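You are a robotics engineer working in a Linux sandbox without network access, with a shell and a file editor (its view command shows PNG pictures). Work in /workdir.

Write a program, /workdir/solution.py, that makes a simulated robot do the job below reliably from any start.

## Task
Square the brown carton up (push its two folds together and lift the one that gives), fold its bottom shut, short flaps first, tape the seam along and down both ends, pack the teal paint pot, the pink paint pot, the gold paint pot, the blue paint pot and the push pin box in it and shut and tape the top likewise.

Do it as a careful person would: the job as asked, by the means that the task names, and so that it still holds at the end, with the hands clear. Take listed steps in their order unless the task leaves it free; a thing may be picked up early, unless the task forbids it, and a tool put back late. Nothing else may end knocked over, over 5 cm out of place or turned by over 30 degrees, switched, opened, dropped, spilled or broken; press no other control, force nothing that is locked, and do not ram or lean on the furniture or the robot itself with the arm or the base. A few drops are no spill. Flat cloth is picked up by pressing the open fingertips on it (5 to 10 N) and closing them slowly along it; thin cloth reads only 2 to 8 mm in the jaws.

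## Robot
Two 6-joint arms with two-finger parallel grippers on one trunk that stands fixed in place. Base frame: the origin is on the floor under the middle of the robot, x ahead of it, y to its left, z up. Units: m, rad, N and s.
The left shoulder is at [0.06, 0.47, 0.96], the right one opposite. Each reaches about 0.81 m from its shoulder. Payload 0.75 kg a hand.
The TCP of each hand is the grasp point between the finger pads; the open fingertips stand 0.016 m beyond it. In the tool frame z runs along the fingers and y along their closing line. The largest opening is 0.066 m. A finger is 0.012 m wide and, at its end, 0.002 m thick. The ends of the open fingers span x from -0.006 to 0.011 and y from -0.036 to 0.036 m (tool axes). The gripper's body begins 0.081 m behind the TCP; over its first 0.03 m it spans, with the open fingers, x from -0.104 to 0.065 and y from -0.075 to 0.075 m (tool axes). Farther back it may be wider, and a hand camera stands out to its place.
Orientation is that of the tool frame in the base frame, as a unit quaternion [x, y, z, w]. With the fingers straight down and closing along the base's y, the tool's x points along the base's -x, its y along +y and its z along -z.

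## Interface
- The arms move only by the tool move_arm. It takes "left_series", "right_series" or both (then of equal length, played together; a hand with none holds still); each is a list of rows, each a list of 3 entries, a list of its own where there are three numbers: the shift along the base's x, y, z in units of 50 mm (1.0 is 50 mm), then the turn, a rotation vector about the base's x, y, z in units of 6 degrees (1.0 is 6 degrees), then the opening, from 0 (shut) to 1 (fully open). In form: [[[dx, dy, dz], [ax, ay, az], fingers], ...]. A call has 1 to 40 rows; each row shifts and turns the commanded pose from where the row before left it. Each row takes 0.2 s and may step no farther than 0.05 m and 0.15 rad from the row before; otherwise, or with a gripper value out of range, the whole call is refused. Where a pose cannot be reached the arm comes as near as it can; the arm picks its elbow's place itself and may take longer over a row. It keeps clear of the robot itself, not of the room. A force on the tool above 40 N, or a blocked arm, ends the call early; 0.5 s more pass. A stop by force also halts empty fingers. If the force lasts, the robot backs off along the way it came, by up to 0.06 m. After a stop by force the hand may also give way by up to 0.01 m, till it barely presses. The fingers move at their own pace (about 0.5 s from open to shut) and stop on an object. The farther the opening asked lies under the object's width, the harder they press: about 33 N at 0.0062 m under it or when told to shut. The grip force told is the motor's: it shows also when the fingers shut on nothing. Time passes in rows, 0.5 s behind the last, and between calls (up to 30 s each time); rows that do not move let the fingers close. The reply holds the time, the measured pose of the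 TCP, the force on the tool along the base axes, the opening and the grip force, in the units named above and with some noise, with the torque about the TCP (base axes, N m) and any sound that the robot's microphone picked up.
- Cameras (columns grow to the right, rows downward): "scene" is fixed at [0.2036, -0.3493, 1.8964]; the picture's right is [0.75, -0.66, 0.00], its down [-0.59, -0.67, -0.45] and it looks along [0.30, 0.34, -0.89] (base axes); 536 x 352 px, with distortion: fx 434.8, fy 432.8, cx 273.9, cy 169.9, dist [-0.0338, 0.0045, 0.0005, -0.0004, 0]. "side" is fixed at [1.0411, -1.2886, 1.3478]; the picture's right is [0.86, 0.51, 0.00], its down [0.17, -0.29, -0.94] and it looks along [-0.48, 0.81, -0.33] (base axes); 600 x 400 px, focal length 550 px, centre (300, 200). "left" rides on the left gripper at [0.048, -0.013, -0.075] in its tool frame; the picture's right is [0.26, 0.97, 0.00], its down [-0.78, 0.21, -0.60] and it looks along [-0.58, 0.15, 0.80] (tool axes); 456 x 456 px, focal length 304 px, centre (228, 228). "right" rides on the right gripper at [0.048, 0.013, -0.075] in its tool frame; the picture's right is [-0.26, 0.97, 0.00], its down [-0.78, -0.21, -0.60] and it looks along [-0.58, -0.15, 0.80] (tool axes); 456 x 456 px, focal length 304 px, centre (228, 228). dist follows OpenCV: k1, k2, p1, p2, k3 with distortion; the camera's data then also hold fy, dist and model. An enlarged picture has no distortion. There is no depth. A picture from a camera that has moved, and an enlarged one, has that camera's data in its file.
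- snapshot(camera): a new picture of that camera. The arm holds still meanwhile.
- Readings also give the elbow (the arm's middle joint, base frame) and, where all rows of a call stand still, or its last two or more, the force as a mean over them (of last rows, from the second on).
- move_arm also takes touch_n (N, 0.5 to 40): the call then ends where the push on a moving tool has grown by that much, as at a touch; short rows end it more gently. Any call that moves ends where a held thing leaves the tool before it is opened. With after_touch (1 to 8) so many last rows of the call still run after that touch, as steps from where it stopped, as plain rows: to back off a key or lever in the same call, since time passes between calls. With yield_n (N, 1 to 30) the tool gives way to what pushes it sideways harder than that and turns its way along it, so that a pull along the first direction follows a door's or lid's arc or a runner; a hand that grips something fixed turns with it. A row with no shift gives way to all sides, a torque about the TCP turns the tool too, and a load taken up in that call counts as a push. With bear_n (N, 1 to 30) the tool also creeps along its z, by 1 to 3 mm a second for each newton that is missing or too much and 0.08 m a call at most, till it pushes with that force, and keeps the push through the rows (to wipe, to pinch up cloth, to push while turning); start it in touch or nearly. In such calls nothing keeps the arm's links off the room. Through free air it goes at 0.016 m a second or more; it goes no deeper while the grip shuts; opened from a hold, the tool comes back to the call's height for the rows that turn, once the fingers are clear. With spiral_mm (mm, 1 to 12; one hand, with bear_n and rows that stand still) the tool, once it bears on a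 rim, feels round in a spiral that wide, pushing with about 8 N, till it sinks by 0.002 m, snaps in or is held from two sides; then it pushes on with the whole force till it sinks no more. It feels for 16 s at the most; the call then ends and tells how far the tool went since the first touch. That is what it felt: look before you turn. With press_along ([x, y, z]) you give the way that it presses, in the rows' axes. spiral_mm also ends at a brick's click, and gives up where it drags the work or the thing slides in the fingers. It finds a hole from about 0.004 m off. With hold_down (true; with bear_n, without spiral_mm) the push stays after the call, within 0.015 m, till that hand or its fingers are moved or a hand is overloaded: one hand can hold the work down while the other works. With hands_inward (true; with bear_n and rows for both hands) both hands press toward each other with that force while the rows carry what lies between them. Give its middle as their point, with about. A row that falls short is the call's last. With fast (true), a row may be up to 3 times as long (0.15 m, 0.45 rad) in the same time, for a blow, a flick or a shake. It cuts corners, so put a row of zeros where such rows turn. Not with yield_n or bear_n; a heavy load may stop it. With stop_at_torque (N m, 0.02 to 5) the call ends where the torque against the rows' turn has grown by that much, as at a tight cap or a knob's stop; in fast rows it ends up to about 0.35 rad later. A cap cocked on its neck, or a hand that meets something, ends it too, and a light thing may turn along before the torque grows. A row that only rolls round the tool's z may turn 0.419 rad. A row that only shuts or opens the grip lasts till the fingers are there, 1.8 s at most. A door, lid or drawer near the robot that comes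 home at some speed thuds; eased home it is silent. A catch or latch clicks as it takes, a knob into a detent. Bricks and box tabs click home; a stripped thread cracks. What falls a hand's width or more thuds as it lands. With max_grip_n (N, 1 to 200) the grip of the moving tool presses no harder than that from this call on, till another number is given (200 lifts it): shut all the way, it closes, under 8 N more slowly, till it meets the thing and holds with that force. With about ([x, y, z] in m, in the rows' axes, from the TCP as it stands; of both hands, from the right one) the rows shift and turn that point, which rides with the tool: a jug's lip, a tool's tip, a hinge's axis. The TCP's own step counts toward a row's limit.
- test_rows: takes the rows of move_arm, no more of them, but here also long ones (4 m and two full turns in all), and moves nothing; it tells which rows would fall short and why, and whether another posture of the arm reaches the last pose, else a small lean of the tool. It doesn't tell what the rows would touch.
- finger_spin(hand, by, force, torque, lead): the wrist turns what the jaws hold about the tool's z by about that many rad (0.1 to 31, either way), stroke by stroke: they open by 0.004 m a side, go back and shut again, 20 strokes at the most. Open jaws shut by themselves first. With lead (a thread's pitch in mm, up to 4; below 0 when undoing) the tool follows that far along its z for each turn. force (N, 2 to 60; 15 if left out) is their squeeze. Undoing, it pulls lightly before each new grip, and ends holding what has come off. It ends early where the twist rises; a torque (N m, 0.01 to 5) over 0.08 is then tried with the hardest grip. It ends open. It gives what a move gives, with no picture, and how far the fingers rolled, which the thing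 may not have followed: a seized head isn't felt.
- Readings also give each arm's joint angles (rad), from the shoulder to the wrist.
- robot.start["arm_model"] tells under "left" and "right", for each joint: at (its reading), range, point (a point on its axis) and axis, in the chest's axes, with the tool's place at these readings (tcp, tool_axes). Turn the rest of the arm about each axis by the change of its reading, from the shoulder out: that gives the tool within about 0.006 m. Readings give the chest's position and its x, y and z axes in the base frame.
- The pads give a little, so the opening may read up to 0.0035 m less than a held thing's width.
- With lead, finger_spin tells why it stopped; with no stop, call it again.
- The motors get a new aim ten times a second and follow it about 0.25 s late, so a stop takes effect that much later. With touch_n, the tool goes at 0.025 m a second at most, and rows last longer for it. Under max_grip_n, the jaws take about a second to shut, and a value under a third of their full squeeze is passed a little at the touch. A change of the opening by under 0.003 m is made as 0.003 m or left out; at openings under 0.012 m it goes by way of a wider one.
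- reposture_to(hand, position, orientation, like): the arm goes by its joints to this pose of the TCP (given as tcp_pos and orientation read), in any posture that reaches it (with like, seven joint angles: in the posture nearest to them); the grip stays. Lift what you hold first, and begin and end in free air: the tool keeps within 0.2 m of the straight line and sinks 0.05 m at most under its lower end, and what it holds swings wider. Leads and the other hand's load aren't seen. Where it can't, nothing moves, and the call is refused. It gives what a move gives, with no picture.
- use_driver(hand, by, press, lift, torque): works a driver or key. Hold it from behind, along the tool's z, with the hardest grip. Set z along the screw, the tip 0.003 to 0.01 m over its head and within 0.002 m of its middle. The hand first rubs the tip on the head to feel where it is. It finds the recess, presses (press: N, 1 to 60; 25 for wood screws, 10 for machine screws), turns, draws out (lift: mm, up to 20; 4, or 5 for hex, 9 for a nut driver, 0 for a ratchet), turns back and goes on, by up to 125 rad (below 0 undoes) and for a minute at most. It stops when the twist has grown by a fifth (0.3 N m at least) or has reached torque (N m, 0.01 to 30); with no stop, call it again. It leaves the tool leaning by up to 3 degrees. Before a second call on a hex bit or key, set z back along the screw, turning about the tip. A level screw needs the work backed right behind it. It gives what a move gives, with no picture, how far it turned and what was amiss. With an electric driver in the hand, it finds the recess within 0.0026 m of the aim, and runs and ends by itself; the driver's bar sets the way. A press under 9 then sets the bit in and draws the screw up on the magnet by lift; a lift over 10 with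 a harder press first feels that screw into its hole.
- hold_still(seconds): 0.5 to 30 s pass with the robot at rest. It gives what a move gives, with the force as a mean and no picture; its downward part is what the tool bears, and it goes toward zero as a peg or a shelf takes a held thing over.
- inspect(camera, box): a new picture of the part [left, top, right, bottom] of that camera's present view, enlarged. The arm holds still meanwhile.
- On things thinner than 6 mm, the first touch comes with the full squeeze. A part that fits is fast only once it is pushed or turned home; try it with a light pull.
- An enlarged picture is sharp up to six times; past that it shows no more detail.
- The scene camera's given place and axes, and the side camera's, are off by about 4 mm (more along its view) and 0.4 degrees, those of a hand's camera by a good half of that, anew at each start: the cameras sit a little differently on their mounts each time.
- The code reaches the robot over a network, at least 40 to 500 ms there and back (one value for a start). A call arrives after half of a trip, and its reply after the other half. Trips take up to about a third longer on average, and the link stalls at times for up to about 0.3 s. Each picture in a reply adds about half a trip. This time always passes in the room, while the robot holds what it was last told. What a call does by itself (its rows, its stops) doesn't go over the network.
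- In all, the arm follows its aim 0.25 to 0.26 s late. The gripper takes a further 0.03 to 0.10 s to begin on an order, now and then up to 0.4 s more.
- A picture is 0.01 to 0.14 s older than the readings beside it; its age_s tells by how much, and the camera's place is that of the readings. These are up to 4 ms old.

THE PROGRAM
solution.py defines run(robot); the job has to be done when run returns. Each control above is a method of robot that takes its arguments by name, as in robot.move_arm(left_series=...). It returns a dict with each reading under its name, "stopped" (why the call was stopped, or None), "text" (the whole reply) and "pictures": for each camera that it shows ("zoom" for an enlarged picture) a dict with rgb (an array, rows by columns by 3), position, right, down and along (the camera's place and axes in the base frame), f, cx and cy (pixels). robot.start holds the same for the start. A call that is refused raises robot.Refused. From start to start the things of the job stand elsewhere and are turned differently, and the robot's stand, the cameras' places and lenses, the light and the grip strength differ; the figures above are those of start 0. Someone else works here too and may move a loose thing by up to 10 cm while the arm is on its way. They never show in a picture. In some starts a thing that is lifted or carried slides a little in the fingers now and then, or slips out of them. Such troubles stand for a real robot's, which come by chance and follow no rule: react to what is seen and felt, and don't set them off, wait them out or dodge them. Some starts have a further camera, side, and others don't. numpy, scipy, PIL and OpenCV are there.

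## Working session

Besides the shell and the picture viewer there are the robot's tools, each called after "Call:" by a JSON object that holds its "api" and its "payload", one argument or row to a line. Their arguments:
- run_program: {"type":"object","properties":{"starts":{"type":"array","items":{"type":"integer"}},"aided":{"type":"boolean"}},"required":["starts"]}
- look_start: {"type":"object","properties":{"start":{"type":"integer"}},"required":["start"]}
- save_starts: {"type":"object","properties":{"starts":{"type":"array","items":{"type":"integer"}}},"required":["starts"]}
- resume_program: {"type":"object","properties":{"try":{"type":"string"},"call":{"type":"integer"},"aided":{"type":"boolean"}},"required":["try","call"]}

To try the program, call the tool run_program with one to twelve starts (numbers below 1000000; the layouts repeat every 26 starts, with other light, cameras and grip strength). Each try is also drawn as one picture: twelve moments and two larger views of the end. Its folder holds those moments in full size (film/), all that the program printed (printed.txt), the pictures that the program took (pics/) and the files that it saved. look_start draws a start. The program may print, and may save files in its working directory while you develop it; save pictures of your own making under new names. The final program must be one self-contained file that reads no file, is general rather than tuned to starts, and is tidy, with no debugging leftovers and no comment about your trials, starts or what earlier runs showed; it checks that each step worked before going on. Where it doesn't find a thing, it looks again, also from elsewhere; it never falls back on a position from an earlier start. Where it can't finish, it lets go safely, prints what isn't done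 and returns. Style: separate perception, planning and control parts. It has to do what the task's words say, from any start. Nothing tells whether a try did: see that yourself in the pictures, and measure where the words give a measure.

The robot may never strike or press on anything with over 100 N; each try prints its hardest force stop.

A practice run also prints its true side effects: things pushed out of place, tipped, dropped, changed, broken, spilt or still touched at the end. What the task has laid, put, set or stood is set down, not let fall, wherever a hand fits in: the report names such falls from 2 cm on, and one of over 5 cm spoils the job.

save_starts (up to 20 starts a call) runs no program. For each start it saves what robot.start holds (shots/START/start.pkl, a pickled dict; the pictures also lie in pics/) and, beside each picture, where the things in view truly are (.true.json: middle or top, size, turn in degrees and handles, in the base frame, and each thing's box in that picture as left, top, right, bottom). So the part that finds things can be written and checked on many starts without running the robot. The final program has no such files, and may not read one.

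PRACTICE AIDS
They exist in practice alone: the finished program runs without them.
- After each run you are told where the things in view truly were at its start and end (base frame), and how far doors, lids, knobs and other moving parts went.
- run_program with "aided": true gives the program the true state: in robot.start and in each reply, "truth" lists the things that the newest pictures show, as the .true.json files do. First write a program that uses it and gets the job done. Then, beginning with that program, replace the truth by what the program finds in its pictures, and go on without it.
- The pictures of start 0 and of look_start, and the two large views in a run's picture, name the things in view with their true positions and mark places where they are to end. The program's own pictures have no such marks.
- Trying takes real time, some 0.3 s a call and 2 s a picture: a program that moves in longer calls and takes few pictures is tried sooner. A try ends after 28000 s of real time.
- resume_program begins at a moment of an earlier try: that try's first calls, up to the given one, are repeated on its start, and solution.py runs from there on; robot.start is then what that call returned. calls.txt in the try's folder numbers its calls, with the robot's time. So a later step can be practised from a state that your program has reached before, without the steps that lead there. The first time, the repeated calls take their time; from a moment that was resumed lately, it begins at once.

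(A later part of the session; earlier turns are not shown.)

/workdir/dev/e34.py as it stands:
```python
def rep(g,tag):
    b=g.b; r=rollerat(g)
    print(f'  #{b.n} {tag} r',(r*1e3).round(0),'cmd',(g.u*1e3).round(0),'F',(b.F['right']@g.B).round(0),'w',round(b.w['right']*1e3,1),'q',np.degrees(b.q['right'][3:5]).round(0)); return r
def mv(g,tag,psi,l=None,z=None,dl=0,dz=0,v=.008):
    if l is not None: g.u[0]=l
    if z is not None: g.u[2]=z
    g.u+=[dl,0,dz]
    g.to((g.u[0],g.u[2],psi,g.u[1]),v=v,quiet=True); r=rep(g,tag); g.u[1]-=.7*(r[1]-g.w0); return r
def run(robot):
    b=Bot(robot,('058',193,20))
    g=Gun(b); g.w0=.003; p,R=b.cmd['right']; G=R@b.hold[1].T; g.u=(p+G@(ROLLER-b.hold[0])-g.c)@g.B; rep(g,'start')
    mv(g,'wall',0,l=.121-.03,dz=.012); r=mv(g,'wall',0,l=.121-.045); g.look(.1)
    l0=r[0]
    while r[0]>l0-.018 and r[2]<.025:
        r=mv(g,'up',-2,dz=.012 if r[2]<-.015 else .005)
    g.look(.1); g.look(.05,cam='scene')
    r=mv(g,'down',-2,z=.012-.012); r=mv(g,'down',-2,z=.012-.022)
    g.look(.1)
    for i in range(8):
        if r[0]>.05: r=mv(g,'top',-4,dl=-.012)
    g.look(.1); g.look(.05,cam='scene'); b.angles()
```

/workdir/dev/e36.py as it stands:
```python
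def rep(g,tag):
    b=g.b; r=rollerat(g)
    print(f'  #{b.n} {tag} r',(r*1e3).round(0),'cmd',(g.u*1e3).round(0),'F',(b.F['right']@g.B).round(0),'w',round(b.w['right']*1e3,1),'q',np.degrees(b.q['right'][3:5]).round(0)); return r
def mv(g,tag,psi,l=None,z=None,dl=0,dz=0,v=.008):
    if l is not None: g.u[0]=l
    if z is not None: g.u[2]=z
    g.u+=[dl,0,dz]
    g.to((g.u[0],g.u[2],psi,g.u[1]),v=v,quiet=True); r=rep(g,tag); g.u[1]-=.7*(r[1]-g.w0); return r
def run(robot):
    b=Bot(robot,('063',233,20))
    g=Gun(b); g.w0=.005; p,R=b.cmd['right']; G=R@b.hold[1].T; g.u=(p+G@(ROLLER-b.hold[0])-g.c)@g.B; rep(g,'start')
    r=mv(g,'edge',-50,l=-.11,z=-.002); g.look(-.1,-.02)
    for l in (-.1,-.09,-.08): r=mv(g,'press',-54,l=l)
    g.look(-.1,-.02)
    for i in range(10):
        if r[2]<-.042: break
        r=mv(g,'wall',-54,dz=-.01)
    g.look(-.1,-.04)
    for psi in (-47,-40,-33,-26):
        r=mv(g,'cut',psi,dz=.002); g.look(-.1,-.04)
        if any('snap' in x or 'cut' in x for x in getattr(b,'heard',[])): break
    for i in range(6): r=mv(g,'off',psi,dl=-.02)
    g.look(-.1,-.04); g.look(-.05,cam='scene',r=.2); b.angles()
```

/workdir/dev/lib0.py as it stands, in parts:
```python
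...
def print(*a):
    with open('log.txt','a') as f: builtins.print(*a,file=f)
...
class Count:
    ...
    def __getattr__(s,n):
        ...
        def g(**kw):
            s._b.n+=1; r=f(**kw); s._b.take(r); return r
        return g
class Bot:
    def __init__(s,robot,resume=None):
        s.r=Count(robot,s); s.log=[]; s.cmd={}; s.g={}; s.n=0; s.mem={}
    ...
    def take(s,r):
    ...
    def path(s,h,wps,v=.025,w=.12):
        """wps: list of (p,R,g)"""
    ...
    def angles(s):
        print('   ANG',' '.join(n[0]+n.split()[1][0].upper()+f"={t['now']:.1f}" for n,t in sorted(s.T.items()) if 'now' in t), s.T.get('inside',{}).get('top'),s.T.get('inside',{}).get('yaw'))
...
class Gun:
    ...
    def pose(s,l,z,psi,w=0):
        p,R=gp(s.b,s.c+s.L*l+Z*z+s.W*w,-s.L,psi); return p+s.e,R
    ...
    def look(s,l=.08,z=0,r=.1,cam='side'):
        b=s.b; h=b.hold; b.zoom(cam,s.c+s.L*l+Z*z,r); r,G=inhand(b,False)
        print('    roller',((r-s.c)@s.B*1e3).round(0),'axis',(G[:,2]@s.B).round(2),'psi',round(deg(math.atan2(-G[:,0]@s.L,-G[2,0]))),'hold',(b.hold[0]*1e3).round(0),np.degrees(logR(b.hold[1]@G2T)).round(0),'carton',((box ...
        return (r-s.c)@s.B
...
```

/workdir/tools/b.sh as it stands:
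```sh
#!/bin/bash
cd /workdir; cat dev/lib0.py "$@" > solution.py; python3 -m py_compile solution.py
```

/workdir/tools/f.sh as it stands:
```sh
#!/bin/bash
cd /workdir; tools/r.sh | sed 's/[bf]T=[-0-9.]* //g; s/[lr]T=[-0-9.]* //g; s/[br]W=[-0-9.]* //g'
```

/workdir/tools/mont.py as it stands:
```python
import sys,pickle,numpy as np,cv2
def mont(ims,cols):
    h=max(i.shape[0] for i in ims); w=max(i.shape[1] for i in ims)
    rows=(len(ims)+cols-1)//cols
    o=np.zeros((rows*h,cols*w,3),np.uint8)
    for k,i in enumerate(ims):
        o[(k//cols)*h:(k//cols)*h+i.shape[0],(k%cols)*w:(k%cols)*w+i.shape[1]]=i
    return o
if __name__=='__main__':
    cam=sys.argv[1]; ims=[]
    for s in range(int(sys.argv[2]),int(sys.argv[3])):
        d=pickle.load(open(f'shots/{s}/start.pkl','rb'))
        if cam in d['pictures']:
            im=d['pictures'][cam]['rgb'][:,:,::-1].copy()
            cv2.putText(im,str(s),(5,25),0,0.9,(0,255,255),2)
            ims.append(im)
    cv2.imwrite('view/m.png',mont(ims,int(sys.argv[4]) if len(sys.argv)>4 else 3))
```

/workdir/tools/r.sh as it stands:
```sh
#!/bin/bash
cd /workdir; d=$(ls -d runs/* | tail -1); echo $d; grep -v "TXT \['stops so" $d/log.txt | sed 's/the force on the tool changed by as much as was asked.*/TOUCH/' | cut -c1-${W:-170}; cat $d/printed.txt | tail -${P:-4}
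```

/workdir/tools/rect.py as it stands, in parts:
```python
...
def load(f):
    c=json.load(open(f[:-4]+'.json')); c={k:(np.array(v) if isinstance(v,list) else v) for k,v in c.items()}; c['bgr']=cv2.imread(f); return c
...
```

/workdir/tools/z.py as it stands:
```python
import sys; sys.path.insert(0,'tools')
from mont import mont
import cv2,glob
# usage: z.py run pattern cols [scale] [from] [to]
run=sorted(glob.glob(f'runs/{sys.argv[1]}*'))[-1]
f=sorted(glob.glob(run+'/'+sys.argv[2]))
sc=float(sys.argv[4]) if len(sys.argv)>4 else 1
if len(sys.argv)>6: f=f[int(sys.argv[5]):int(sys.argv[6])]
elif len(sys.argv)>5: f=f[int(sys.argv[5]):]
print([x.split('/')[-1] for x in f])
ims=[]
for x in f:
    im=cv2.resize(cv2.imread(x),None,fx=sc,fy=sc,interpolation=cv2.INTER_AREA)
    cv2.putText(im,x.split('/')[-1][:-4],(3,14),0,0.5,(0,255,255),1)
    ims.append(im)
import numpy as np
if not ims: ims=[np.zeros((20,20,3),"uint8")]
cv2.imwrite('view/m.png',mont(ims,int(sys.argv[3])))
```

View /workdir/view/m.png

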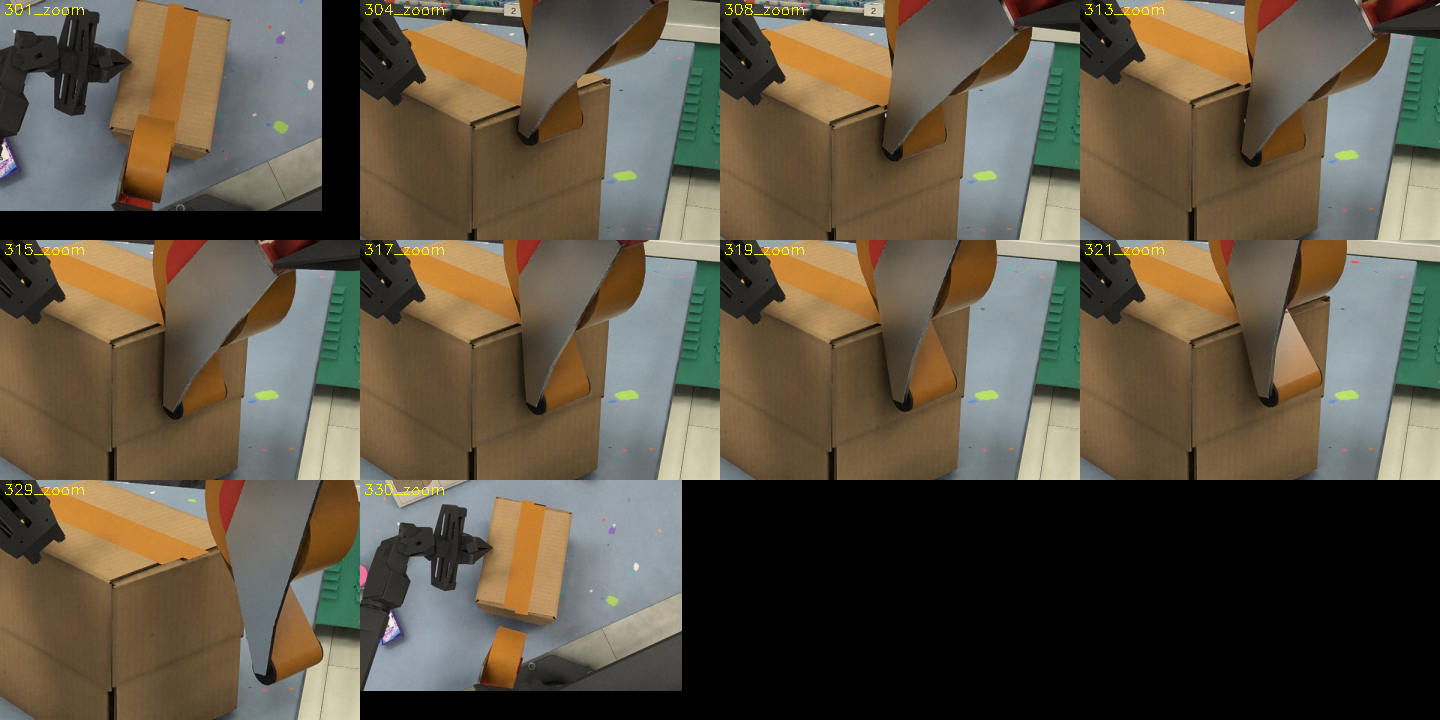

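```bash
cd /workdir && python3 - <<'EOF'
s=open('dev/lib0.py').read()
s=s.replace("s._b.n+=1; r=f(**kw); s._b.take(r); return r","s._b.n+=1; r=f(**kw); s._b.take(r)\n            if n!='move_arm' and 'heard' in r['text']: print('   TXT',n,[l for l in r['text'].split('\\n') if 'heard' in l])\n            return r")
open('dev/lib0.py','w').write(s)
s=open('dev/e34.py').read()
i=s.index("def run(robot)")
s=s[:i]+'''def run(robot):
    b=Bot(robot,('063',233,20))
    g=Gun(b); g.w0=.005; p,R=b.cmd['right']; G=R@b.hold[1].T; g.u=(p+G@(ROLLER-b.hold[0])-g.c)@g.B; rep(g,'start')
    r=mv(g,'edge',-66,l=-.108,z=.004); g.look(-.1,-.02)
    for l in (-.1,-.09,-.08,-.07): r=mv(g,'press',-68,l=l,dz=-.002)
    g.look(-.1,-.02)
    for i in range(10):
        if r[2]<-.042: break
        r=mv(g,'wall',-68,dz=-.01)
    g.look(-.1,-.04)
    for psi in (-58,-48,-40,-33,-26):
        r=mv(g,'cut',psi,dz=.002); g.look(-.1,-.04)
    for i in range(3): r=mv(g,'off',psi,dl=-.04)
    g.look(-.1,-.04); g.look(-.05,cam='scene',r=.2); b.angles()
'''
open('dev/e36.py','w').write(s)
EOF
tools/b.sh dev/e36.py
```

```text
(no output)
```

Call:
{"api": "resume_program", "payload": {
  "try": "063_start20",
  "call": 233,
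  "aided": true
}}

```text
start 20: the program ran to its end; ended at 509 s after 28 calls; force stops 0; side effects: kit carton back bottom is still touched; kit gun is still touched; picture: runs/066_start20/film.png
truly, at the start (base frame, m): brown carton middle [0.43, 0.025, 0.742], turned -90.0 degrees; teal paint pot middle [0.59, 0.215, 0.76], turned -79.0 degrees; brown carton inside top [0.388, 0.025, 0.818], turned -90.0 degrees; pink paint pot middle [0.57, 0.3, 0.76], turned -76.0 degrees; gold paint pot middle [0.605, -0.285, 0.76], turned -99.0 degrees; blue paint pot middle [0.62, -0.37, 0.76], turned -103.0 degrees; push pin box middle [0.45, 0.28, 0.757], turned -87.0 degrees; brown carton back bottom flap middle [0.344, -0.125, 0.751], turned to 0.0 degrees (shut 90.0, open 0.0); brown carton back wall middle [0.43, -0.125, 0.751], turned to 178.0 degrees (shut 90.0, open 0.0); brown carton front bottom flap middle [0.344, 0.025, 0.742], turned to 0.0 degrees (shut 90.0, open 0.0); brown carton left bottom flap middle [0.348, 0.055, 0.748], turned to 0.0 degrees (shut 90.0, open 0.0); brown carton back top flap middle [0.516, -0.125, 0.751], turned to 0.0 degrees (shut 90.0, open 0.0); brown carton left wall middle [0.43, 0.055, 0.748], turned to 2.0 degrees (shut 90.0, open 0.0); brown carton front top flap middle [0.516, 0.025, 0.742], turned to 0.0 degrees (shut 90.0, open 0.0); brown carton left top flap middle [0.512, 0.055, 0.748], turned to 0.0 degrees (shut 90.0, open 0.0); red tape gun middle [0.442, -0.421, 0.769], turned 10.0 degrees
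truly, at the end (base frame, m): brown carton middle [0.395, -0.108, 0.864], turned -33.0 degrees; teal paint pot middle [0.59, 0.215, 0.76], turned -79.0 degrees; brown carton inside top [0.437, -0.043, 0.906], turned -33.0 degrees; pink paint pot middle [0.57, 0.3, 0.76], turned -76.0 degrees; gold paint pot middle [0.605, -0.285, 0.76], turned -99.0 degrees; blue paint pot middle [0.62, -0.37, 0.76], turned -103.0 degrees; push pin box middle [0.447, 0.281, 0.757], turned -88.0 degrees; brown carton back bottom flap middle [0.463, -0.014, 0.912], turned to 90.1 degrees (shut 90.0, open 0.0); brown carton back wall middle [0.483, 0.018, 0.864], turned to 92.5 degrees (shut 90.0, open 0.0); red tape gun middle [0.262, 0.081, 1.017], turned -47.0 degrees; brown carton right bottom flap middle [0.498, -0.081, 0.908], turned to 89.9 degrees (shut 90.0, open 0.0); brown carton left bottom flap middle [0.381, -0.009, 0.908], turned to 89.9 degrees (shut 90.0, open 0.0); brown carton front bottom flap middle [0.416, -0.076, 0.912], turned to 90.2 degrees (shut 90.0, open 0.0); brown carton right wall middle [0.529, -0.103, 0.864], turned to 87.5 degrees (shut 90.0, open 0.0); brown carton left wall middle [0.349, 0.013, 0.864], turned to 87.5 degrees (shut 90.0, open 0.0); brown carton back top flap middle [0.483, 0.017, 0.778], turned to 1.1 degrees (shut 90.0, open 0.0)
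truly, parts that move: brown carton back bottom flap turns from 90 (shut) to 0 (open) degrees: 0 at the start, 0 to 90.3 on the way, 90.1 at the end; brown carton back wall turns from 90 (shut) to 0 (open) degrees: 178 at the start, 92.5 to 178 on the way, 92.5 at the end; brown carton front bottom flap turns from 90 (shut) to 0 (open) degrees: 0 at the start, 0 to 90.3 on the way, 90.2 at the end; brown carton left bottom flap turns from 90 (shut) to 0 (open) degrees: 0 at the start, 0 to 90 on the way, 89.9 at the end; brown carton back top flap turns from 90 (shut) to 0 (open) degrees: 0 at the start, 0 to 1.1 on the way, 1.1 at the end; brown carton left wall turns from 90 (shut) to 0 (open) degrees: 2 at the start, 2 to 87.5 on the way, 87.5 at the end; brown carton front top flap turns from 90 (shut) to 0 (open) degrees: 0 at the start, 0 to 0 on the way, 0 at the end; brown carton left top flap turns from 90 (shut) to 0 (open) degrees: 0 at the start, -0.5 to 0 on the way, -0.5 at the end
```

```bash
cd /workdir && W=260 P=3 tools/f.sh; python3 tools/z.py 066 'pics/*zoom.png' 4 0.6
```

```text
runs/066_start20
   inhand [-43.8 -11.8 -18. ] [  6.3 -41.   -6.7] roller [339.8  33.2 912.4] axis [-0.565 -0.825 -0.001] gx [ 0.53 -0.36 -0.76]
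  #234 start r [-117.    9.   -2.] cmd [-117.   11.    2.] F [ 1. -1. -2.] w 19.4 q [-61.  62.]
  #235 edge r [-105.    8.   -5.] cmd [-108.   11.    4.] F [  9. -10.  -4.] w 19.2 q [-80.  73.]
    roller [-118.    7.  -13.] axis [-0.04 -1.   -0.04] psi -61 hold [-40. -16. -19.] [  5. -40.  -1.] carton [0. 0.] -34.0
  #237 press r [-104.    8.   -6.] cmd [-100.    9.    2.] F [-5.  4. -2.] w 19.4 q [-82.  73.]
  #238 press r [-102.    5.  -20.] cmd [-90.   7.   0.] F [-12.  13.  -7.] w 19.4 q [-83.  72.]
  #239 press r [-100.    5.  -21.] cmd [-80.   7.  -2.] F [-12.  13.  -6.] w 19.4 q [-83.  71.]
   TXT ['heard: rip']
  #240 press r [-98.   6. -23.] cmd [-70.   6.  -4.] F [-14.  11.  -5.] w 19.4 q [-84.  70.]
    roller [-114.   -0.  -34.] axis [-0.03 -1.   -0.03] psi -62 hold [-39. -16. -18.] [  3. -38.   1.] carton [4. 1.] -33.0
  #242 wall r [-97.   6. -26.] cmd [-70.   6. -14.] F [-11.   7.  -4.] w 19.4 q [-85.  70.]
   TXT ['heard: rip']
  #243 wall r [-97.   6. -30.] cmd [-70.   5. -24.] F [-7.  2. -2.] w 19.4 q [-85.  70.]
  #244 wall r [-96.   6. -36.] cmd [-70.   5. -34.] F [-7. -0. -1.] w 19.4 q [-86.  70.]
  #245 wall r [-96.   5. -46.] cmd [-70.   4. -44.] F [-7.  2. -1.] w 19.4 q [-86.  70.]
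    roller [-112.   -2.  -59.] axis [-0.03 -1.   -0.05] psi -60 hold [-40. -15. -18.] [  4. -38.   1.] carton [ 5. -0.] -33.0
  #247 cut r [-94.   3. -59.] cmd [-70.   4. -42.] F [-11.  11.  -7.] w 19.4 q [-80.  64.]
    roller [-112.   -5.  -71.] axis [-0.05 -1.   -0.02] psi -52 hold [-41. -13. -18.] [  4. -37.   1.] carton [ 5. -0.] -33.0
   TXT ['heard: snap']
  #249 cut r [-94.   4. -58.] cmd [-70.   6. -40.] F [-11.  11.  -6.] w 19.4 q [-72.  58.]
    roller [-113.   -4.  -69.] axis [-0.06 -1.    0.  ] psi -42 hold [-43. -11. -18.] [  4. -38.   1.] carton [ 5. -0.] -33.0
  #251 cut r [-98.   7. -50.] cmd [-70.   7. -38.] F [-11.  10.  -2.] w 19.4 q [-65.  54.]
    roller [-119.   -3.  -61.] axis [-0.07 -1.    0.02] psi -34 hold [-45. -10. -18.] [  4. -37.   1.] carton [ 5. -0.] -33.0
  #253 cut r [-101.    7.  -44.] cmd [-70.   5. -36.] F [-11.  10.  -1.] w 19.4 q [-58.  49.]
    roller [-123.   -4.  -53.] axis [-0.05 -1.    0.03] psi -27 hold [-47.  -9. -18.] [  5. -37.  -0.] carton [ 5. -0.] -33.0
  #255 cut r [-105.    6.  -39.] cmd [-70.   4. -34.] F [-11.   9.   0.] w 19.4 q [-50.  45.]
    roller [-125.   -4.  -48.] axis [-0.05 -1.    0.04] psi -20 hold [-49.  -8. -17.] [  5. -37.  -1.] carton [ 5. -0.] -33.0
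  #257 off r [-106.   -5.  -41.] cmd [-110.    3.  -34.] F [ 4. -9. -5.] w 19.4 q [-50.  50.]
  #258 off r [-145.    2.  -41.] cmd [-150.   10.  -34.] F [  5. -12.  -6.] w 19.4 q [-50.  55.]
  #259 off r [-185.    6.  -40.] cmd [-190.   12.  -34.] F [  7. -12.  -6.] w 19.4 q [-50.  60.]
    roller [-205.   -3.  -47.] axis [-0.09 -0.99  0.05] psi -21 hold [-48. -10. -19.] [  5. -37.  -0.] carton [6. 0.] -33.0
    roller [-205.   -3.  -47.] axis [-0.09 -0.99  0.05] psi -21 hold [-48. -10. -19.] [  5. -37.  -0.] carton [6. 0.] -33.0
   ANG bB=90.1 fB=90.2 lB=89.9 lW=87.5 rB=89.9 [0.437, -0.043, 0.906] -33.0
['301_zoom.png', '304_zoom.png', '309_zoom.png', '314_zoom.png', '316_zoom.png', '318_zoom.png', '320_zoom.png', '322_zoom.png', '324_zoom.png', '329_zoom.png', '330_zoom.png']
```

View /workdir/view/m.png

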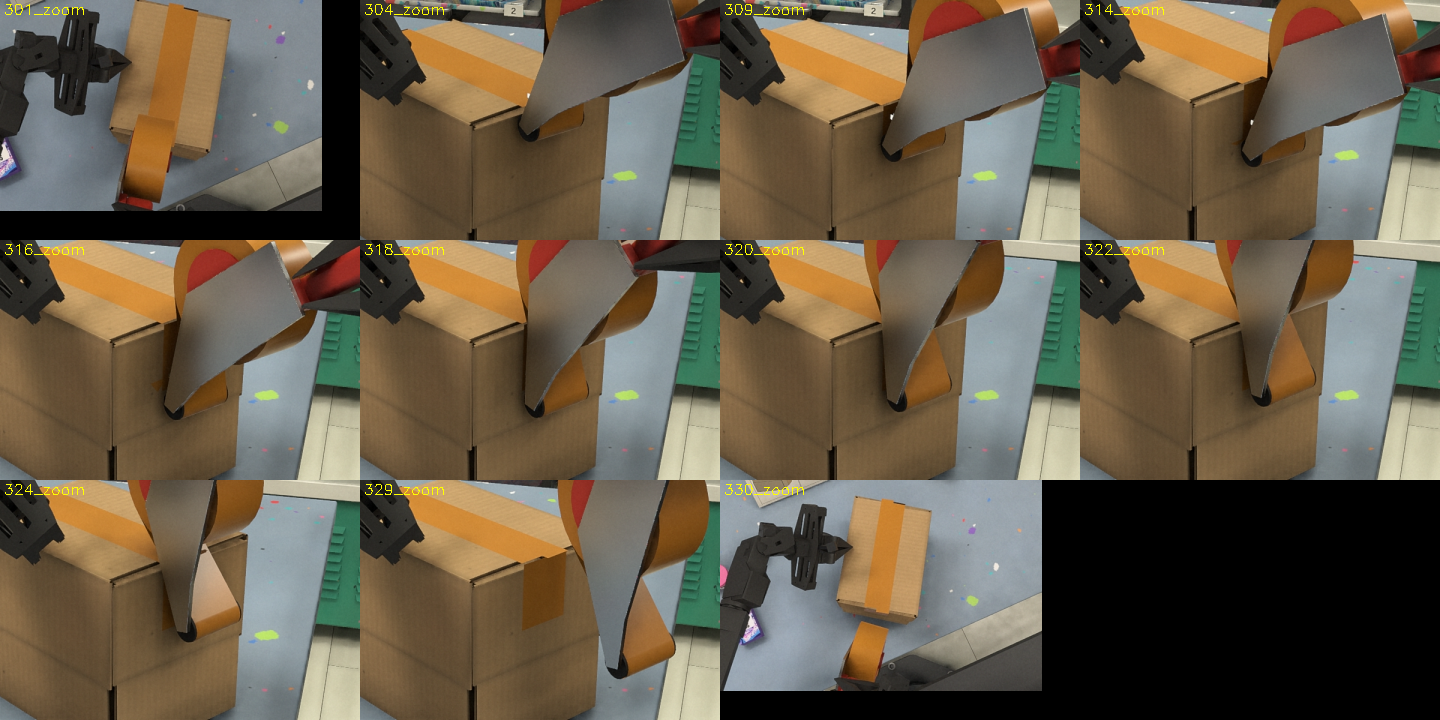

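View /workdir/view/layouts.png

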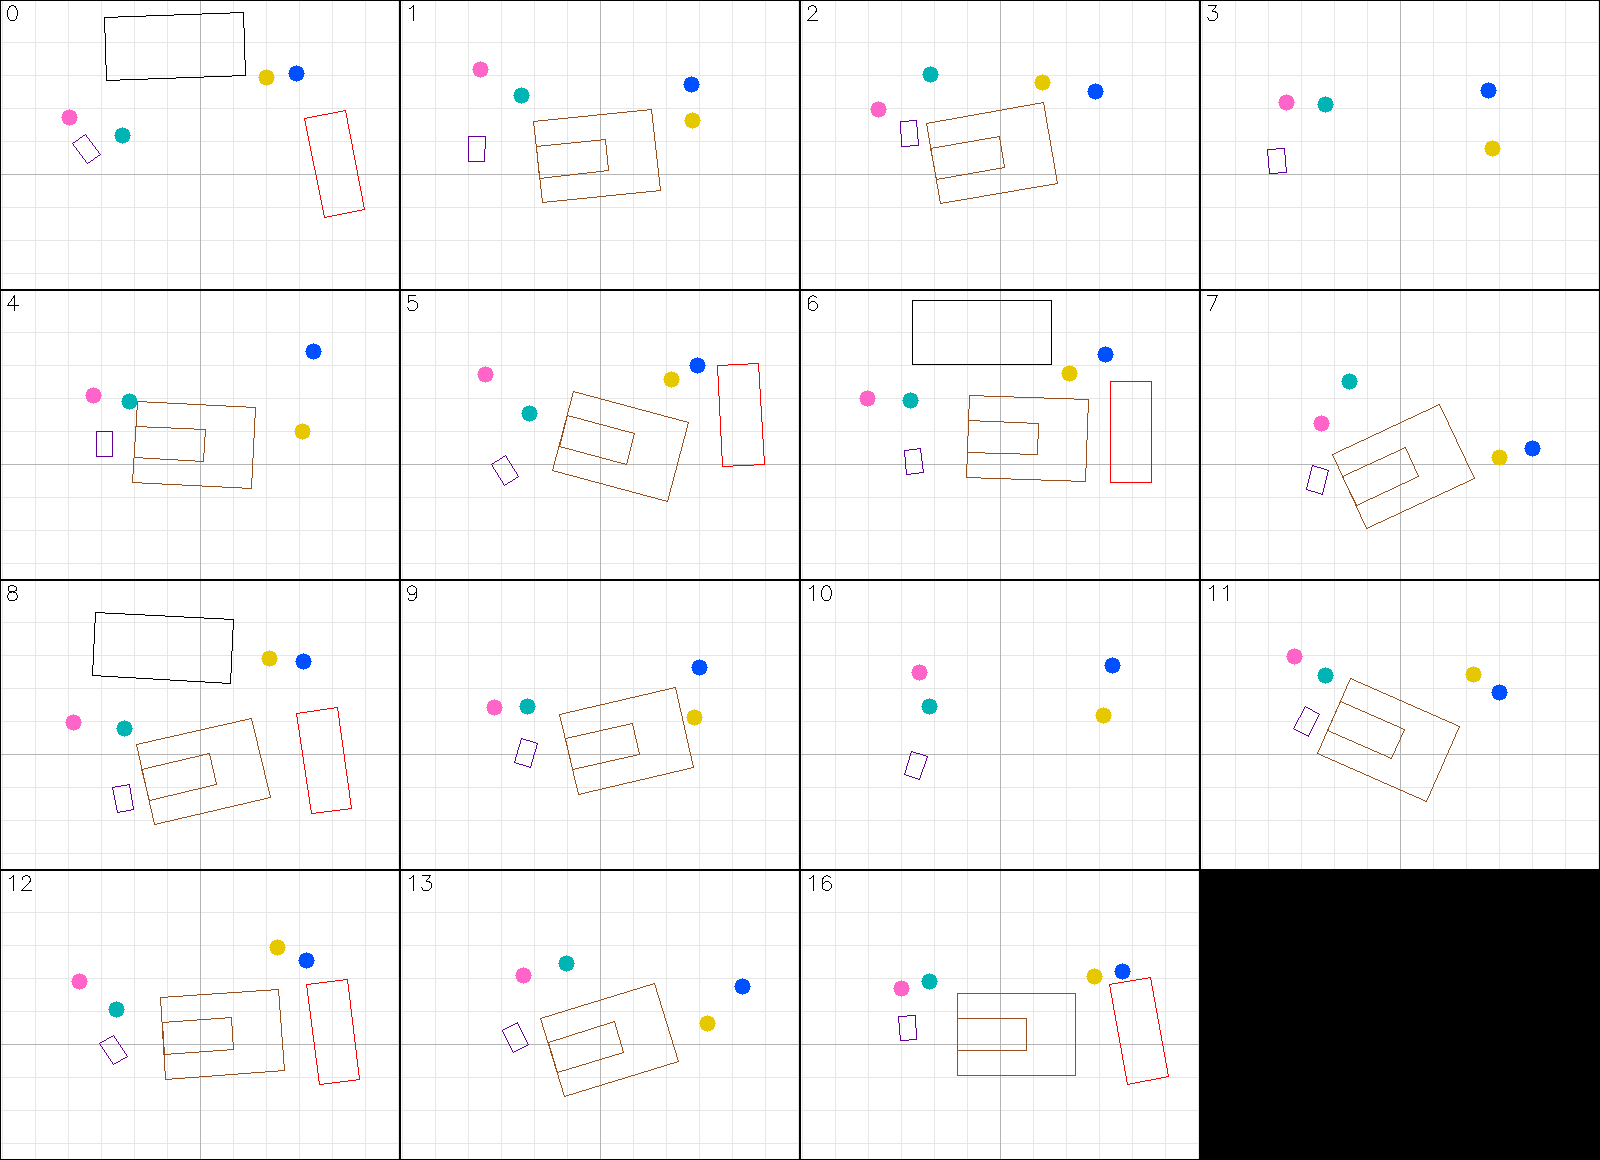

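```bash
cd /workdir && cat tools/layouts.py; python3 - <<'EOF'
import json,glob
for s in list(range(15)):
    T={}
    for f in glob.glob(f'shots/{s}/pics/*.true.json'):
        for t in json.load(open(f))['things']: T[t['name']]=t
    g=lambda n:(('%.2f,%.2f'%tuple(T[n]['centre'][:2])+' %4.0f'%T[n].get('yaw',0)) if n in T else '-')
    print(s,'|'.join(g(n).rjust(16) for n in ['brown carton','carton leaflet','teal paint pot','pink paint pot','push pin box','gold paint pot','blue paint pot','red tape gun']))
print({k:v for k,v in T.items() if 'carton' not in k or 'leaf' in k})
EOF
```

```text
import json,glob,numpy as np,cv2
ims=[]
for s in list(range(14))+[16]:
    T={}
    for f in glob.glob(f'/workdir/shots/{s}/pics/*.true.json'):
        for t in json.load(open(f))['things']: T[t['name']]=t
    S=330; im=np.full((290,400,3),255,np.uint8)
    P=lambda p:(int(200-p[1]*S),int(290-(p[0]-.05)*S))
    def rect(c,yaw,x0,x1,y0,y1,col):
        a=np.radians(yaw); X=np.array([np.cos(a),np.sin(a)]); Y=np.array([-X[1],X[0]]); c=np.array(c[:2])
        cv2.polylines(im,[np.array([P(c+x*X+y*Y) for x,y in((x0,y0),(x1,y0),(x1,y1),(x0,y1))])],True,col)
    for g in np.arange(-.6,.9,.1):
        cv2.line(im,P((g,-.7)),P((g,.7)),(230,230,230)); cv2.line(im,P((0,g)),P((1,g)),(230,230,230))
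    cv2.line(im,P((.4,-.7)),P((.4,.7)),(180,180,180)); cv2.line(im,P((0,0)),P((1,0)),(180,180,180))
    for n,t in T.items():
        if n=='brown carton': rect(t['centre'],t['yaw'],-.105,.255,-.124,.124,(30,80,150)); rect(t['centre'],t['yaw'],-.105,.105,-.048,.048,(30,80,150))
        if 'pot' in n: cv2.circle(im,P(t['centre']),int(.0255*S),{'t':(180,180,0),'p':(200,100,255),'g':(0,200,230),'b':(255,80,0)}[n[0]],-1)
        if 'pin box' in n: rect(t['centre'],t['yaw'],-.025,.025,-.0375,.0375,(150,0,100))
        if 'gun' in n: rect(t['centre'],t['yaw'],-.1535,.1535,-.0625,.0625,(0,0,255))
        if 'leaflet' in n: rect(t['centre'],t['yaw'],-t['size'][0]/2,t['size'][0]/2,-t['size'][1]/2,t['size'][1]/2,(0,0,0)); print(s,t['centre'],t['size'],t['yaw'])
    cv2.putText(im,str(s),(5,20),0,.7,(0,0,0)); cv2.rectangle(im,(0,0),(399,289),(0,0,0)); ims.append(im)
ims.append(ims[0]*0)
cv2.imwrite('view/layouts.png',np.vstack([np.hstack(ims[i:i+4]) for i in range(0,16,4)]))
0                -|  0.79,0.08  -88|  0.52,0.23  -48|  0.57,0.40  -60|  0.48,0.34  -54| 0.69,-0.20 -109| 0.71,-0.29  -93| 0.43,-0.41   11
1   0.45,0.08  -84|               -|  0.64,0.24  -64|  0.72,0.36 -105|  0.48,0.37  -91| 0.56,-0.28  -73| 0.67,-0.28 -100|               -
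2   0.45,0.10  -80|               -|  0.70,0.21 -116|  0.60,0.37  -60|  0.53,0.28  -87| 0.68,-0.13  -95| 0.65,-0.29  -70|               -
3                -|               -|  0.61,0.23  -90|  0.62,0.34  -94|  0.44,0.37  -86| 0.48,-0.28 -126| 0.66,-0.27 -120|               -
4   0.46,0.09  -93|               -|  0.59,0.21  -79|  0.61,0.32 -102|  0.46,0.29  -90| 0.50,-0.31  -84| 0.74,-0.34 -105|               -
5   0.47,0.01 -105|               -|  0.56,0.21  -73|  0.67,0.35  -45|  0.38,0.29  -58| 0.66,-0.22  -73| 0.70,-0.30  -94| 0.55,-0.43    3
6  0.48,-0.01  -92|  0.80,0.06  -90|  0.59,0.27 -104|  0.60,0.40  -66|  0.41,0.26  -84| 0.68,-0.21  -90| 0.73,-0.32 -137| 0.50,-0.40    0
7   0.36,0.06  -65|               -|  0.65,0.15  -71|  0.52,0.24  -78|  0.35,0.25 -105| 0.42,-0.30  -77| 0.45,-0.40 -111|               -
8   0.33,0.06  -77|  0.72,0.11  -93|  0.48,0.23  -52|  0.50,0.38  -85|  0.27,0.23  -80| 0.69,-0.21  -76| 0.68,-0.31  -72| 0.38,-0.38    8
9  0.42,-0.01  -77|               -|  0.55,0.22  -93|  0.54,0.32 -101|  0.40,0.22 -107| 0.51,-0.28 -104| 0.66,-0.30 -113|               -
10                -|               -|  0.55,0.21 -110|  0.65,0.24  -65|  0.37,0.26 -108| 0.52,-0.32 -121| 0.67,-0.34 -121|               -
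11   0.47,0.10 -114|               -|  0.64,0.23  -95|  0.70,0.32  -73|  0.50,0.28 -117| 0.64,-0.22  -96| 0.59,-0.30 -108|               -
12   0.43,0.01  -86|               -|  0.51,0.25  -64|  0.59,0.36  -87|  0.38,0.26  -58| 0.69,-0.24 -105| 0.65,-0.32 -105| 0.44,-0.40    7
13   0.39,0.04  -73|               -|  0.64,0.10  -89|  0.61,0.23 -109|  0.42,0.26  -63| 0.46,-0.33 -107| 0.58,-0.43  -83|               -
14   0.43,0.03  -90|               -|  0.59,0.21  -79|  0.57,0.30  -76|  0.45,0.28  -87| 0.60,-0.28  -99| 0.62,-0.37 -103|               -
{'teal paint pot': {'name': 'teal paint pot', 'centre': [0.59, 0.215, 0.76], 'size': [0.051, 0.051, 0.04], 'yaw': -79.0, 'tilt': 0, 'foot_top_z': [0.74, 0.78], 'box': [184, 254, 218, 294]}, 'pink paint pot': {'name': 'pink paint pot', 'centre': [0.57, 0.3, 0.76], 'size': [0.051, 0.051, 0.04], 'yaw': -76.0, 'tilt': 0, 'foot_top_z': [0.74, 0.78], 'box': [240, 259, 273, 298]}, 'gold paint pot': {'name': 'gold paint pot', 'centre': [0.605, -0.285, 0.76], 'size': [0.051, 0.051, 0.04], 'yaw': -99.0, 'tilt': 0, 'foot_top_z': [0.74, 0.78]}, 'blue paint pot': {'name': 'blue paint pot', 'centre': [0.62, -0.37, 0.76], 'size': [0.051, 0.051, 0.04], 'yaw': -103.0, 'tilt': 0, 'foot_top_z': [0.74, 0.78]}, 'push pin box': {'name': 'push pin box', 'centre': [0.45, 0.28, 0.757], 'size': [0.05, 0.075, 0.034], 'yaw': -87.0, 'tilt': 0, 'foot_top_z': [0.74, 0.774], 'box': [249, 180, 304, 244]}}
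```

```bash
cd /workdir && python3 - <<'EOF'
import cv2,sys,numpy as np
sys.path.insert(0,'tools')
from mont import mont
ims=[]
for s in range(16):
    im=cv2.imread(f'shots/{s}/pics/000_scene.png'); im=cv2.resize(im,(402,264),interpolation=cv2.INTER_AREA); cv2.putText(im,str(s),(3,14),0,.5,(0,255,255)); ims.append(im)
cv2.imwrite('view/m.png',mont(ims,4))
EOF
```

```text
(no output)
```

View /workdir/view/m.png

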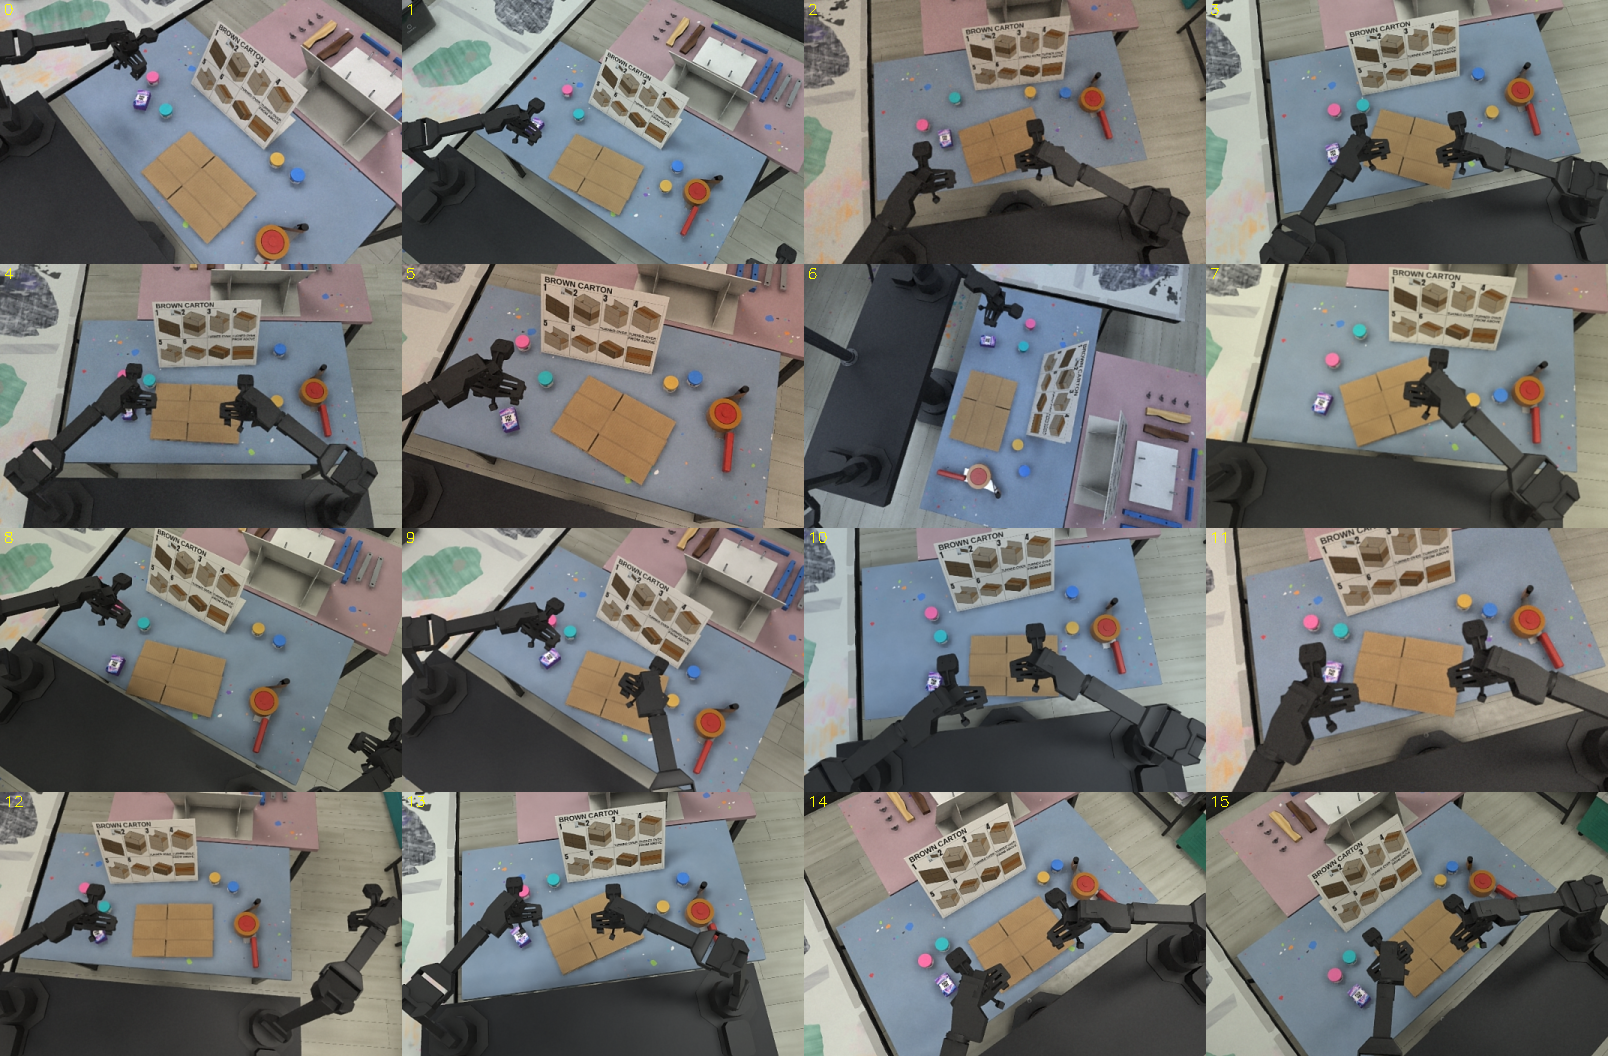

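```bash
mkdir -p /workdir/src && cd /workdir && cat > src/a_geometry.py <<'EOF'
import itertools
import math
from math import radians as rad

import cv2
import numpy as np
from scipy.spatial.transform import Rotation

# ======================================================================================
# Geometry
# ======================================================================================

EX, EY, UP = np.eye(3)
HANDS = ("left", "right")


class Trouble(Exception):
    """A step did not work, or cannot be done."""


def vec(*numbers):
    return np.array(numbers, float)


def unit(v):
    return np.asarray(v, float) / np.linalg.norm(v)


def level(v):
    """The horizontal part of a vector."""
    return vec(v[0], v[1], 0.0)


def wrap(angle):
    return (angle + np.pi) % (2 * np.pi) - np.pi


def turn(rotvec):
    """Rotation matrix of a rotation vector."""
    return cv2.Rodrigues(np.asarray(rotvec, float))[0]


def rotvec_of(matrix):
    return Rotation.from_matrix(matrix).as_rotvec()


def turn_about(axis, angles):
    """Rotation matrices about the x, y or z axis (0, 1, 2) for an array of angles."""
    angles = np.asarray(angles, float)
    i, j = (axis + 1) % 3, (axis + 2) % 3
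    out = np.zeros(angles.shape + (3, 3))
    out[..., axis, axis] = 1
    out[..., i, i] = out[..., j, j] = np.cos(angles)
    out[..., j, i] = np.sin(angles)
    out[..., i, j] = -np.sin(angles)
    return out


def tool_axes(fingers, closing):
    """Tool orientation with the fingers along one way, closing as nearly as can be along another."""
    z = unit(fingers)
    y = unit(closing - z * (closing @ z))
    return np.column_stack([np.cross(y, z), y, z])


class Pose:
    """A position p and an orientation R. `a @ b` chains poses, `a(points)` maps points."""

    def __init__(self, p=(0, 0, 0), R=np.eye(3)):
        self.p, self.R = np.array(p, float), np.array(R, float)

    @staticmethod
    def on_level(x, y, z, yaw):
        return Pose((x, y, z), turn_about(2, yaw))

    @property
    def yaw(self):
        return math.atan2(self.R[1, 0], self.R[0, 0])

    def __matmul__(self, other):
        return Pose(self(other.p), self.R @ other.R)

    def __call__(self, points):
        return np.asarray(points, float) @ self.R.T + self.p

    def inverse(self):
        return Pose(-self.R.T @ self.p, self.R.T)

    def shifted(self, by):
        return Pose(self.p + by, self.R)

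    def turned(self, rotvec, about=None):
        about = self.p if about is None else about
        R = turn(rotvec)
        return Pose(about + R @ (self.p - about), R @ self.R)

    def gap_to(self, other):
        """The shift and the rotation vector that lead from this pose to the other, as six numbers."""
        return np.r_[other.p - self.p, rotvec_of(other.R @ self.R.T)]

    def moved(self, gap):
        return Pose(self.p + gap[:3], turn(gap[3:]) @ self.R)


class Box:
    """A cuboid: the pose of its middle and its half sizes."""

    def __init__(self, name, pose, half):
        self.name, self.pose, self.half = name, pose, np.array(half, float)

    @staticmethod
    def between(name, frame, low, high):
        low, high = np.array(low, float), np.array(high, float)
        return Box(name, frame @ Pose((low + high) / 2), np.abs(high - low) / 2)


class Boxes:
    """Many cuboids, for distances and lines of sight."""

    def __init__(self, boxes):
        self.list = list(boxes)
        self.p = np.array([b.pose.p for b in self.list]).reshape(-1, 3)
        self.R = np.array([b.pose.R for b in self.list]).reshape(-1, 3, 3)
        self.half = np.array([b.half for b in self.list]).reshape(-1, 3)

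    def local(self, points):
        """The points in each box's own frame: (..., boxes, 3)."""
        flat = points.reshape(-1, 3) @ self.R.transpose(1, 0, 2).reshape(3, -1)
        return flat.reshape(points.shape[:-1] + (-1, 3)) - np.einsum("bi,bij->bj", self.p, self.R)

    def distance(self, points):
        """Signed distance from each point to each box: (..., boxes)."""
        over = np.abs(self.local(points)) - self.half
        outside = np.maximum(over, 0)
        return np.sqrt(np.einsum("...i,...i", outside, outside)) + np.minimum(over.max(-1), 0)

    def pierced(self, eye, points):
        """Where each line from the eye through a point enters each box, as a share of the way (inf: nowhere)."""
        start = self.local(eye)
        way = self.local(points) - start
        way[np.abs(way) < 1e-9] = 1e-9
        a, b = (-self.half - start) / way, (self.half - start) / way
        enter, leave = np.minimum(a, b).max(-1), np.maximum(a, b).min(-1)
        return np.where((enter < leave) & (leave > 0), enter, np.inf)


# ======================================================================================
# The robot's build
# ======================================================================================

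SHOULDER = {"left": vec(0.06, 0.47, 0.96), "right": vec(0.06, -0.47, 0.96)}
UPPER_ARM, FOREARM, HAND_LENGTH = vec(0.06, 0, 0.30), 0.30, 0.20
JOINT_AXES = (2, 1, 1, 2, 1, 2)
JOINT_LOW = vec(-3.054, -1.815, 0.035, -3.054, -1.832, -3.054)
JOINT_HIGH = vec(3.054, 1.221, 3.106, 3.054, 2.199, 3.054)
FULL_OPENING = 0.066
FINGERTIP = 0.015
DECK = Box.between("deck", Pose(), (-0.35, -0.62, 0.75), (0.18, 0.62, 0.833))


def joints_from_reading(hand, angles):
    side = -1 if hand == "left" else 1
    return vec(side * angles[0], angles[1], angles[3], side * angles[4], angles[5], side * angles[6])


def joints_as_reading(hand, q):
    side = -1 if hand == "left" else 1
    return [float(a) for a in (side * q[0], q[1], 0, q[2], side * q[3], q[4], side * q[5])]


def chain(hand, q):
    """For joint angles (..., 6): the orientation behind each joint, and the elbow, the wrist and the TCP."""
    q = np.asarray(q, float)
    frames = list(itertools.accumulate((turn_about(a, q[..., i]) for i, a in enumerate(JOINT_AXES)), np.matmul))
    elbow = SHOULDER[hand] + frames[1] @ UPPER_ARM
    wrist = elbow + frames[2][..., 2] * FOREARM
    return frames, elbow, wrist, wrist + frames[5][..., 2] * HAND_LENGTH


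def tool_pose(hand, q):
    frames, _, _, tcp = chain(hand, q)
    return Pose(tcp, frames[5])


def jacobian(hand, q):
    """How the TCP shifts and turns with each joint (6 x 6)."""
    frames, elbow, wrist, tcp = chain(hand, q)
    axes = np.array([frame[:, a] for frame, a in zip(frames, JOINT_AXES)])
    pivots = np.array([SHOULDER[hand], SHOULDER[hand], elbow, wrist, wrist, wrist])
    return np.vstack([np.cross(axes, tcp - pivots).T, axes.T])


def joints_for(hand, pose):
    """Joint angles for a pose, elbow up and wrist bent the usual way; None if out of reach. Limits are not checked."""
    x, y, z = pose.p - pose.R[:, 2] * HAND_LENGTH - SHOULDER[hand]
    upper, crank = math.hypot(UPPER_ARM[0], UPPER_ARM[2]), math.atan2(UPPER_ARM[0], UPPER_ARM[2])
    cosine = (x * x + y * y + z * z - upper ** 2 - FOREARM ** 2) / (2 * upper * FOREARM)
    if abs(cosine) > 1:
        return None
    bend = math.acos(cosine)
    waist = math.atan2(y, x)
    lift = math.atan2(math.hypot(x, y), z) - math.atan2(FOREARM * math.sin(bend), upper + FOREARM * cosine)
    M = (turn_about(2, waist) @ turn_about(1, lift + bend)).T @ pose.R
    return vec(waist, lift - crank, bend + crank, math.atan2(M[1, 2], M[0, 2]),
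               math.acos(max(-1.0, min(1.0, M[2, 2]))), math.atan2(M[2, 1], -M[2, 0]))


def finger_balls(opening):
    """Balls (x, y, z, radius) in the tool frame that fill the two fingers; the first six are their ends."""
    balls = []
    for depth in (0.003, 0.012, 0.024, 0.038, 0.054, 0.070, 0.086):
        radius = min(max(0.002, 0.001 + 0.21 * depth), 0.015)
        across = min(0.006 + 0.34 * depth, 0.030) - radius
        for side, x in itertools.product((-1, 1), (-across, 0, across)):
            balls.append((x + 0.002, side * (opening / 2 + radius * 0.8), FINGERTIP - depth, radius))
    return np.array(balls)


FINGER_BALLS = len(finger_balls(0))
PALM_BALLS = np.array(
    [(x, y, -0.093, 0.016) for x in (-0.022, 0.016) for y in np.linspace(-0.062, 0.062, 6)]
    + [(0, 0, -0.128, 0.038), (0, 0, -0.165, 0.036), (0, 0, -0.2, 0.04), (0.048, 0, -0.087, 0.02)]
    + [(-0.087, y, z, 0.024) for y in (-0.006, 0.006) for z in (-0.114, -0.128)] + [(-0.05, 0, -0.14, 0.024)])
UPPER_ARM_BALLS = np.array([(0, 0, z, 0.045) for z in (0.08, 0.15, 0.22, 0.29)] + [(0.06, 0, 0.3, 0.06)])
FOREARM_BALLS = np.array([(0, 0, z, r) for z, r in ((0.05, 0.05), (0.1, 0.035), (0.15, 0.035), (0.2, 0.04), (0.25, 0.042))])


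def arm_balls(hand, q, opening, load=np.zeros((0, 4))):
    """Middles (..., n, 3) and radii (n) of balls that fill the fingers, a load, the palm and the arm, in that order."""
    frames, elbow, _, tcp = chain(hand, q)
    parts = [(np.vstack([finger_balls(opening), load, PALM_BALLS]), frames[5], tcp),
             (FOREARM_BALLS, frames[2], elbow), (UPPER_ARM_BALLS, frames[1], SHOULDER[hand])]
    middles = [balls[:, :3] @ np.swapaxes(R, -1, -2) + origin[..., None, :] for balls, R, origin in parts]
    return np.concatenate(middles, -2), np.concatenate([balls[:, 3] for balls, _, _ in parts])
EOF
cat > /tmp/t1.py <<'EOF'
import sys,pickle; sys.path.insert(0,'/workdir/tools')
exec(open('/workdir/src/a_geometry.py').read())
from mont import mont
ims=[]
for s,cam in ((7,'scene'),(11,'scene'),(0,'side'),(20,'side')):
    st=pickle.load(open(f'/workdir/shots/{s}/start.pkl','rb')); P=st['pictures'][cam]; k=1.5
    im=cv2.resize(P['rgb'][...,::-1].copy(),None,fx=k,fy=k); im=np.clip(im*1.8,0,255).astype('uint8')
    for h in HANDS:
        q=joints_from_reading(h,st[h+'_joint angles']); c,r=arm_balls(h,q,.066)
        assert np.abs(joints_for(h,tool_pose(h,q))-q).max()<1e-6
        d=c-P['position']; z=d@P['along']; u=P['cx']+P['f']*(d@P['right'])/z; v=P['cy']+P['f']*(d@P['down'])/z
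        for a,b,c in zip(u,v,r*P['f']/z): cv2.circle(im,(int(a*k),int(b*k)),int(c*k),(0,255,255),1)
    ims.append(im)
cv2.imwrite('/workdir/view/m.png',mont(ims,2))
print({k:(v if k!='rgb' else v.shape) for k,v in st['pictures']['scene'].items()})
print({k:(v if k!='rgb' else v.shape) for k,v in st['pictures']['left'].items()})
EOF
python3 /tmp/t1.py
```

```text
{'position': array([0.2689, 0.0697, 1.8007]), 'right': array([-0.3986, -0.9171,  0.    ]), 'down': array([-0.8911,  0.3873, -0.2366]), 'along': array([ 0.217 , -0.0943, -0.9716]), 'f': 355.3, 'cx': 273.9, 'cy': 169.9, 'fy': 353.7, 'dist': array([-0.0338,  0.0045,  0.0005, -0.0004,  0.    ]), 'model': 'radial', 'age_s': 0.043, 'rgb': (352, 536, 3)}
{'position': array([0.2656, 0.1527, 1.1421]), 'right': array([-0.2524,  0.9675,  0.0203]), 'down': array([0.785 , 0.1924, 0.5889]), 'along': array([ 0.5658,  0.1646, -0.808 ]), 'f': 304.1, 'cx': 228.0, 'cy': 228.0, 'age_s': 0.039, 'rgb': (456, 456, 3)}
```

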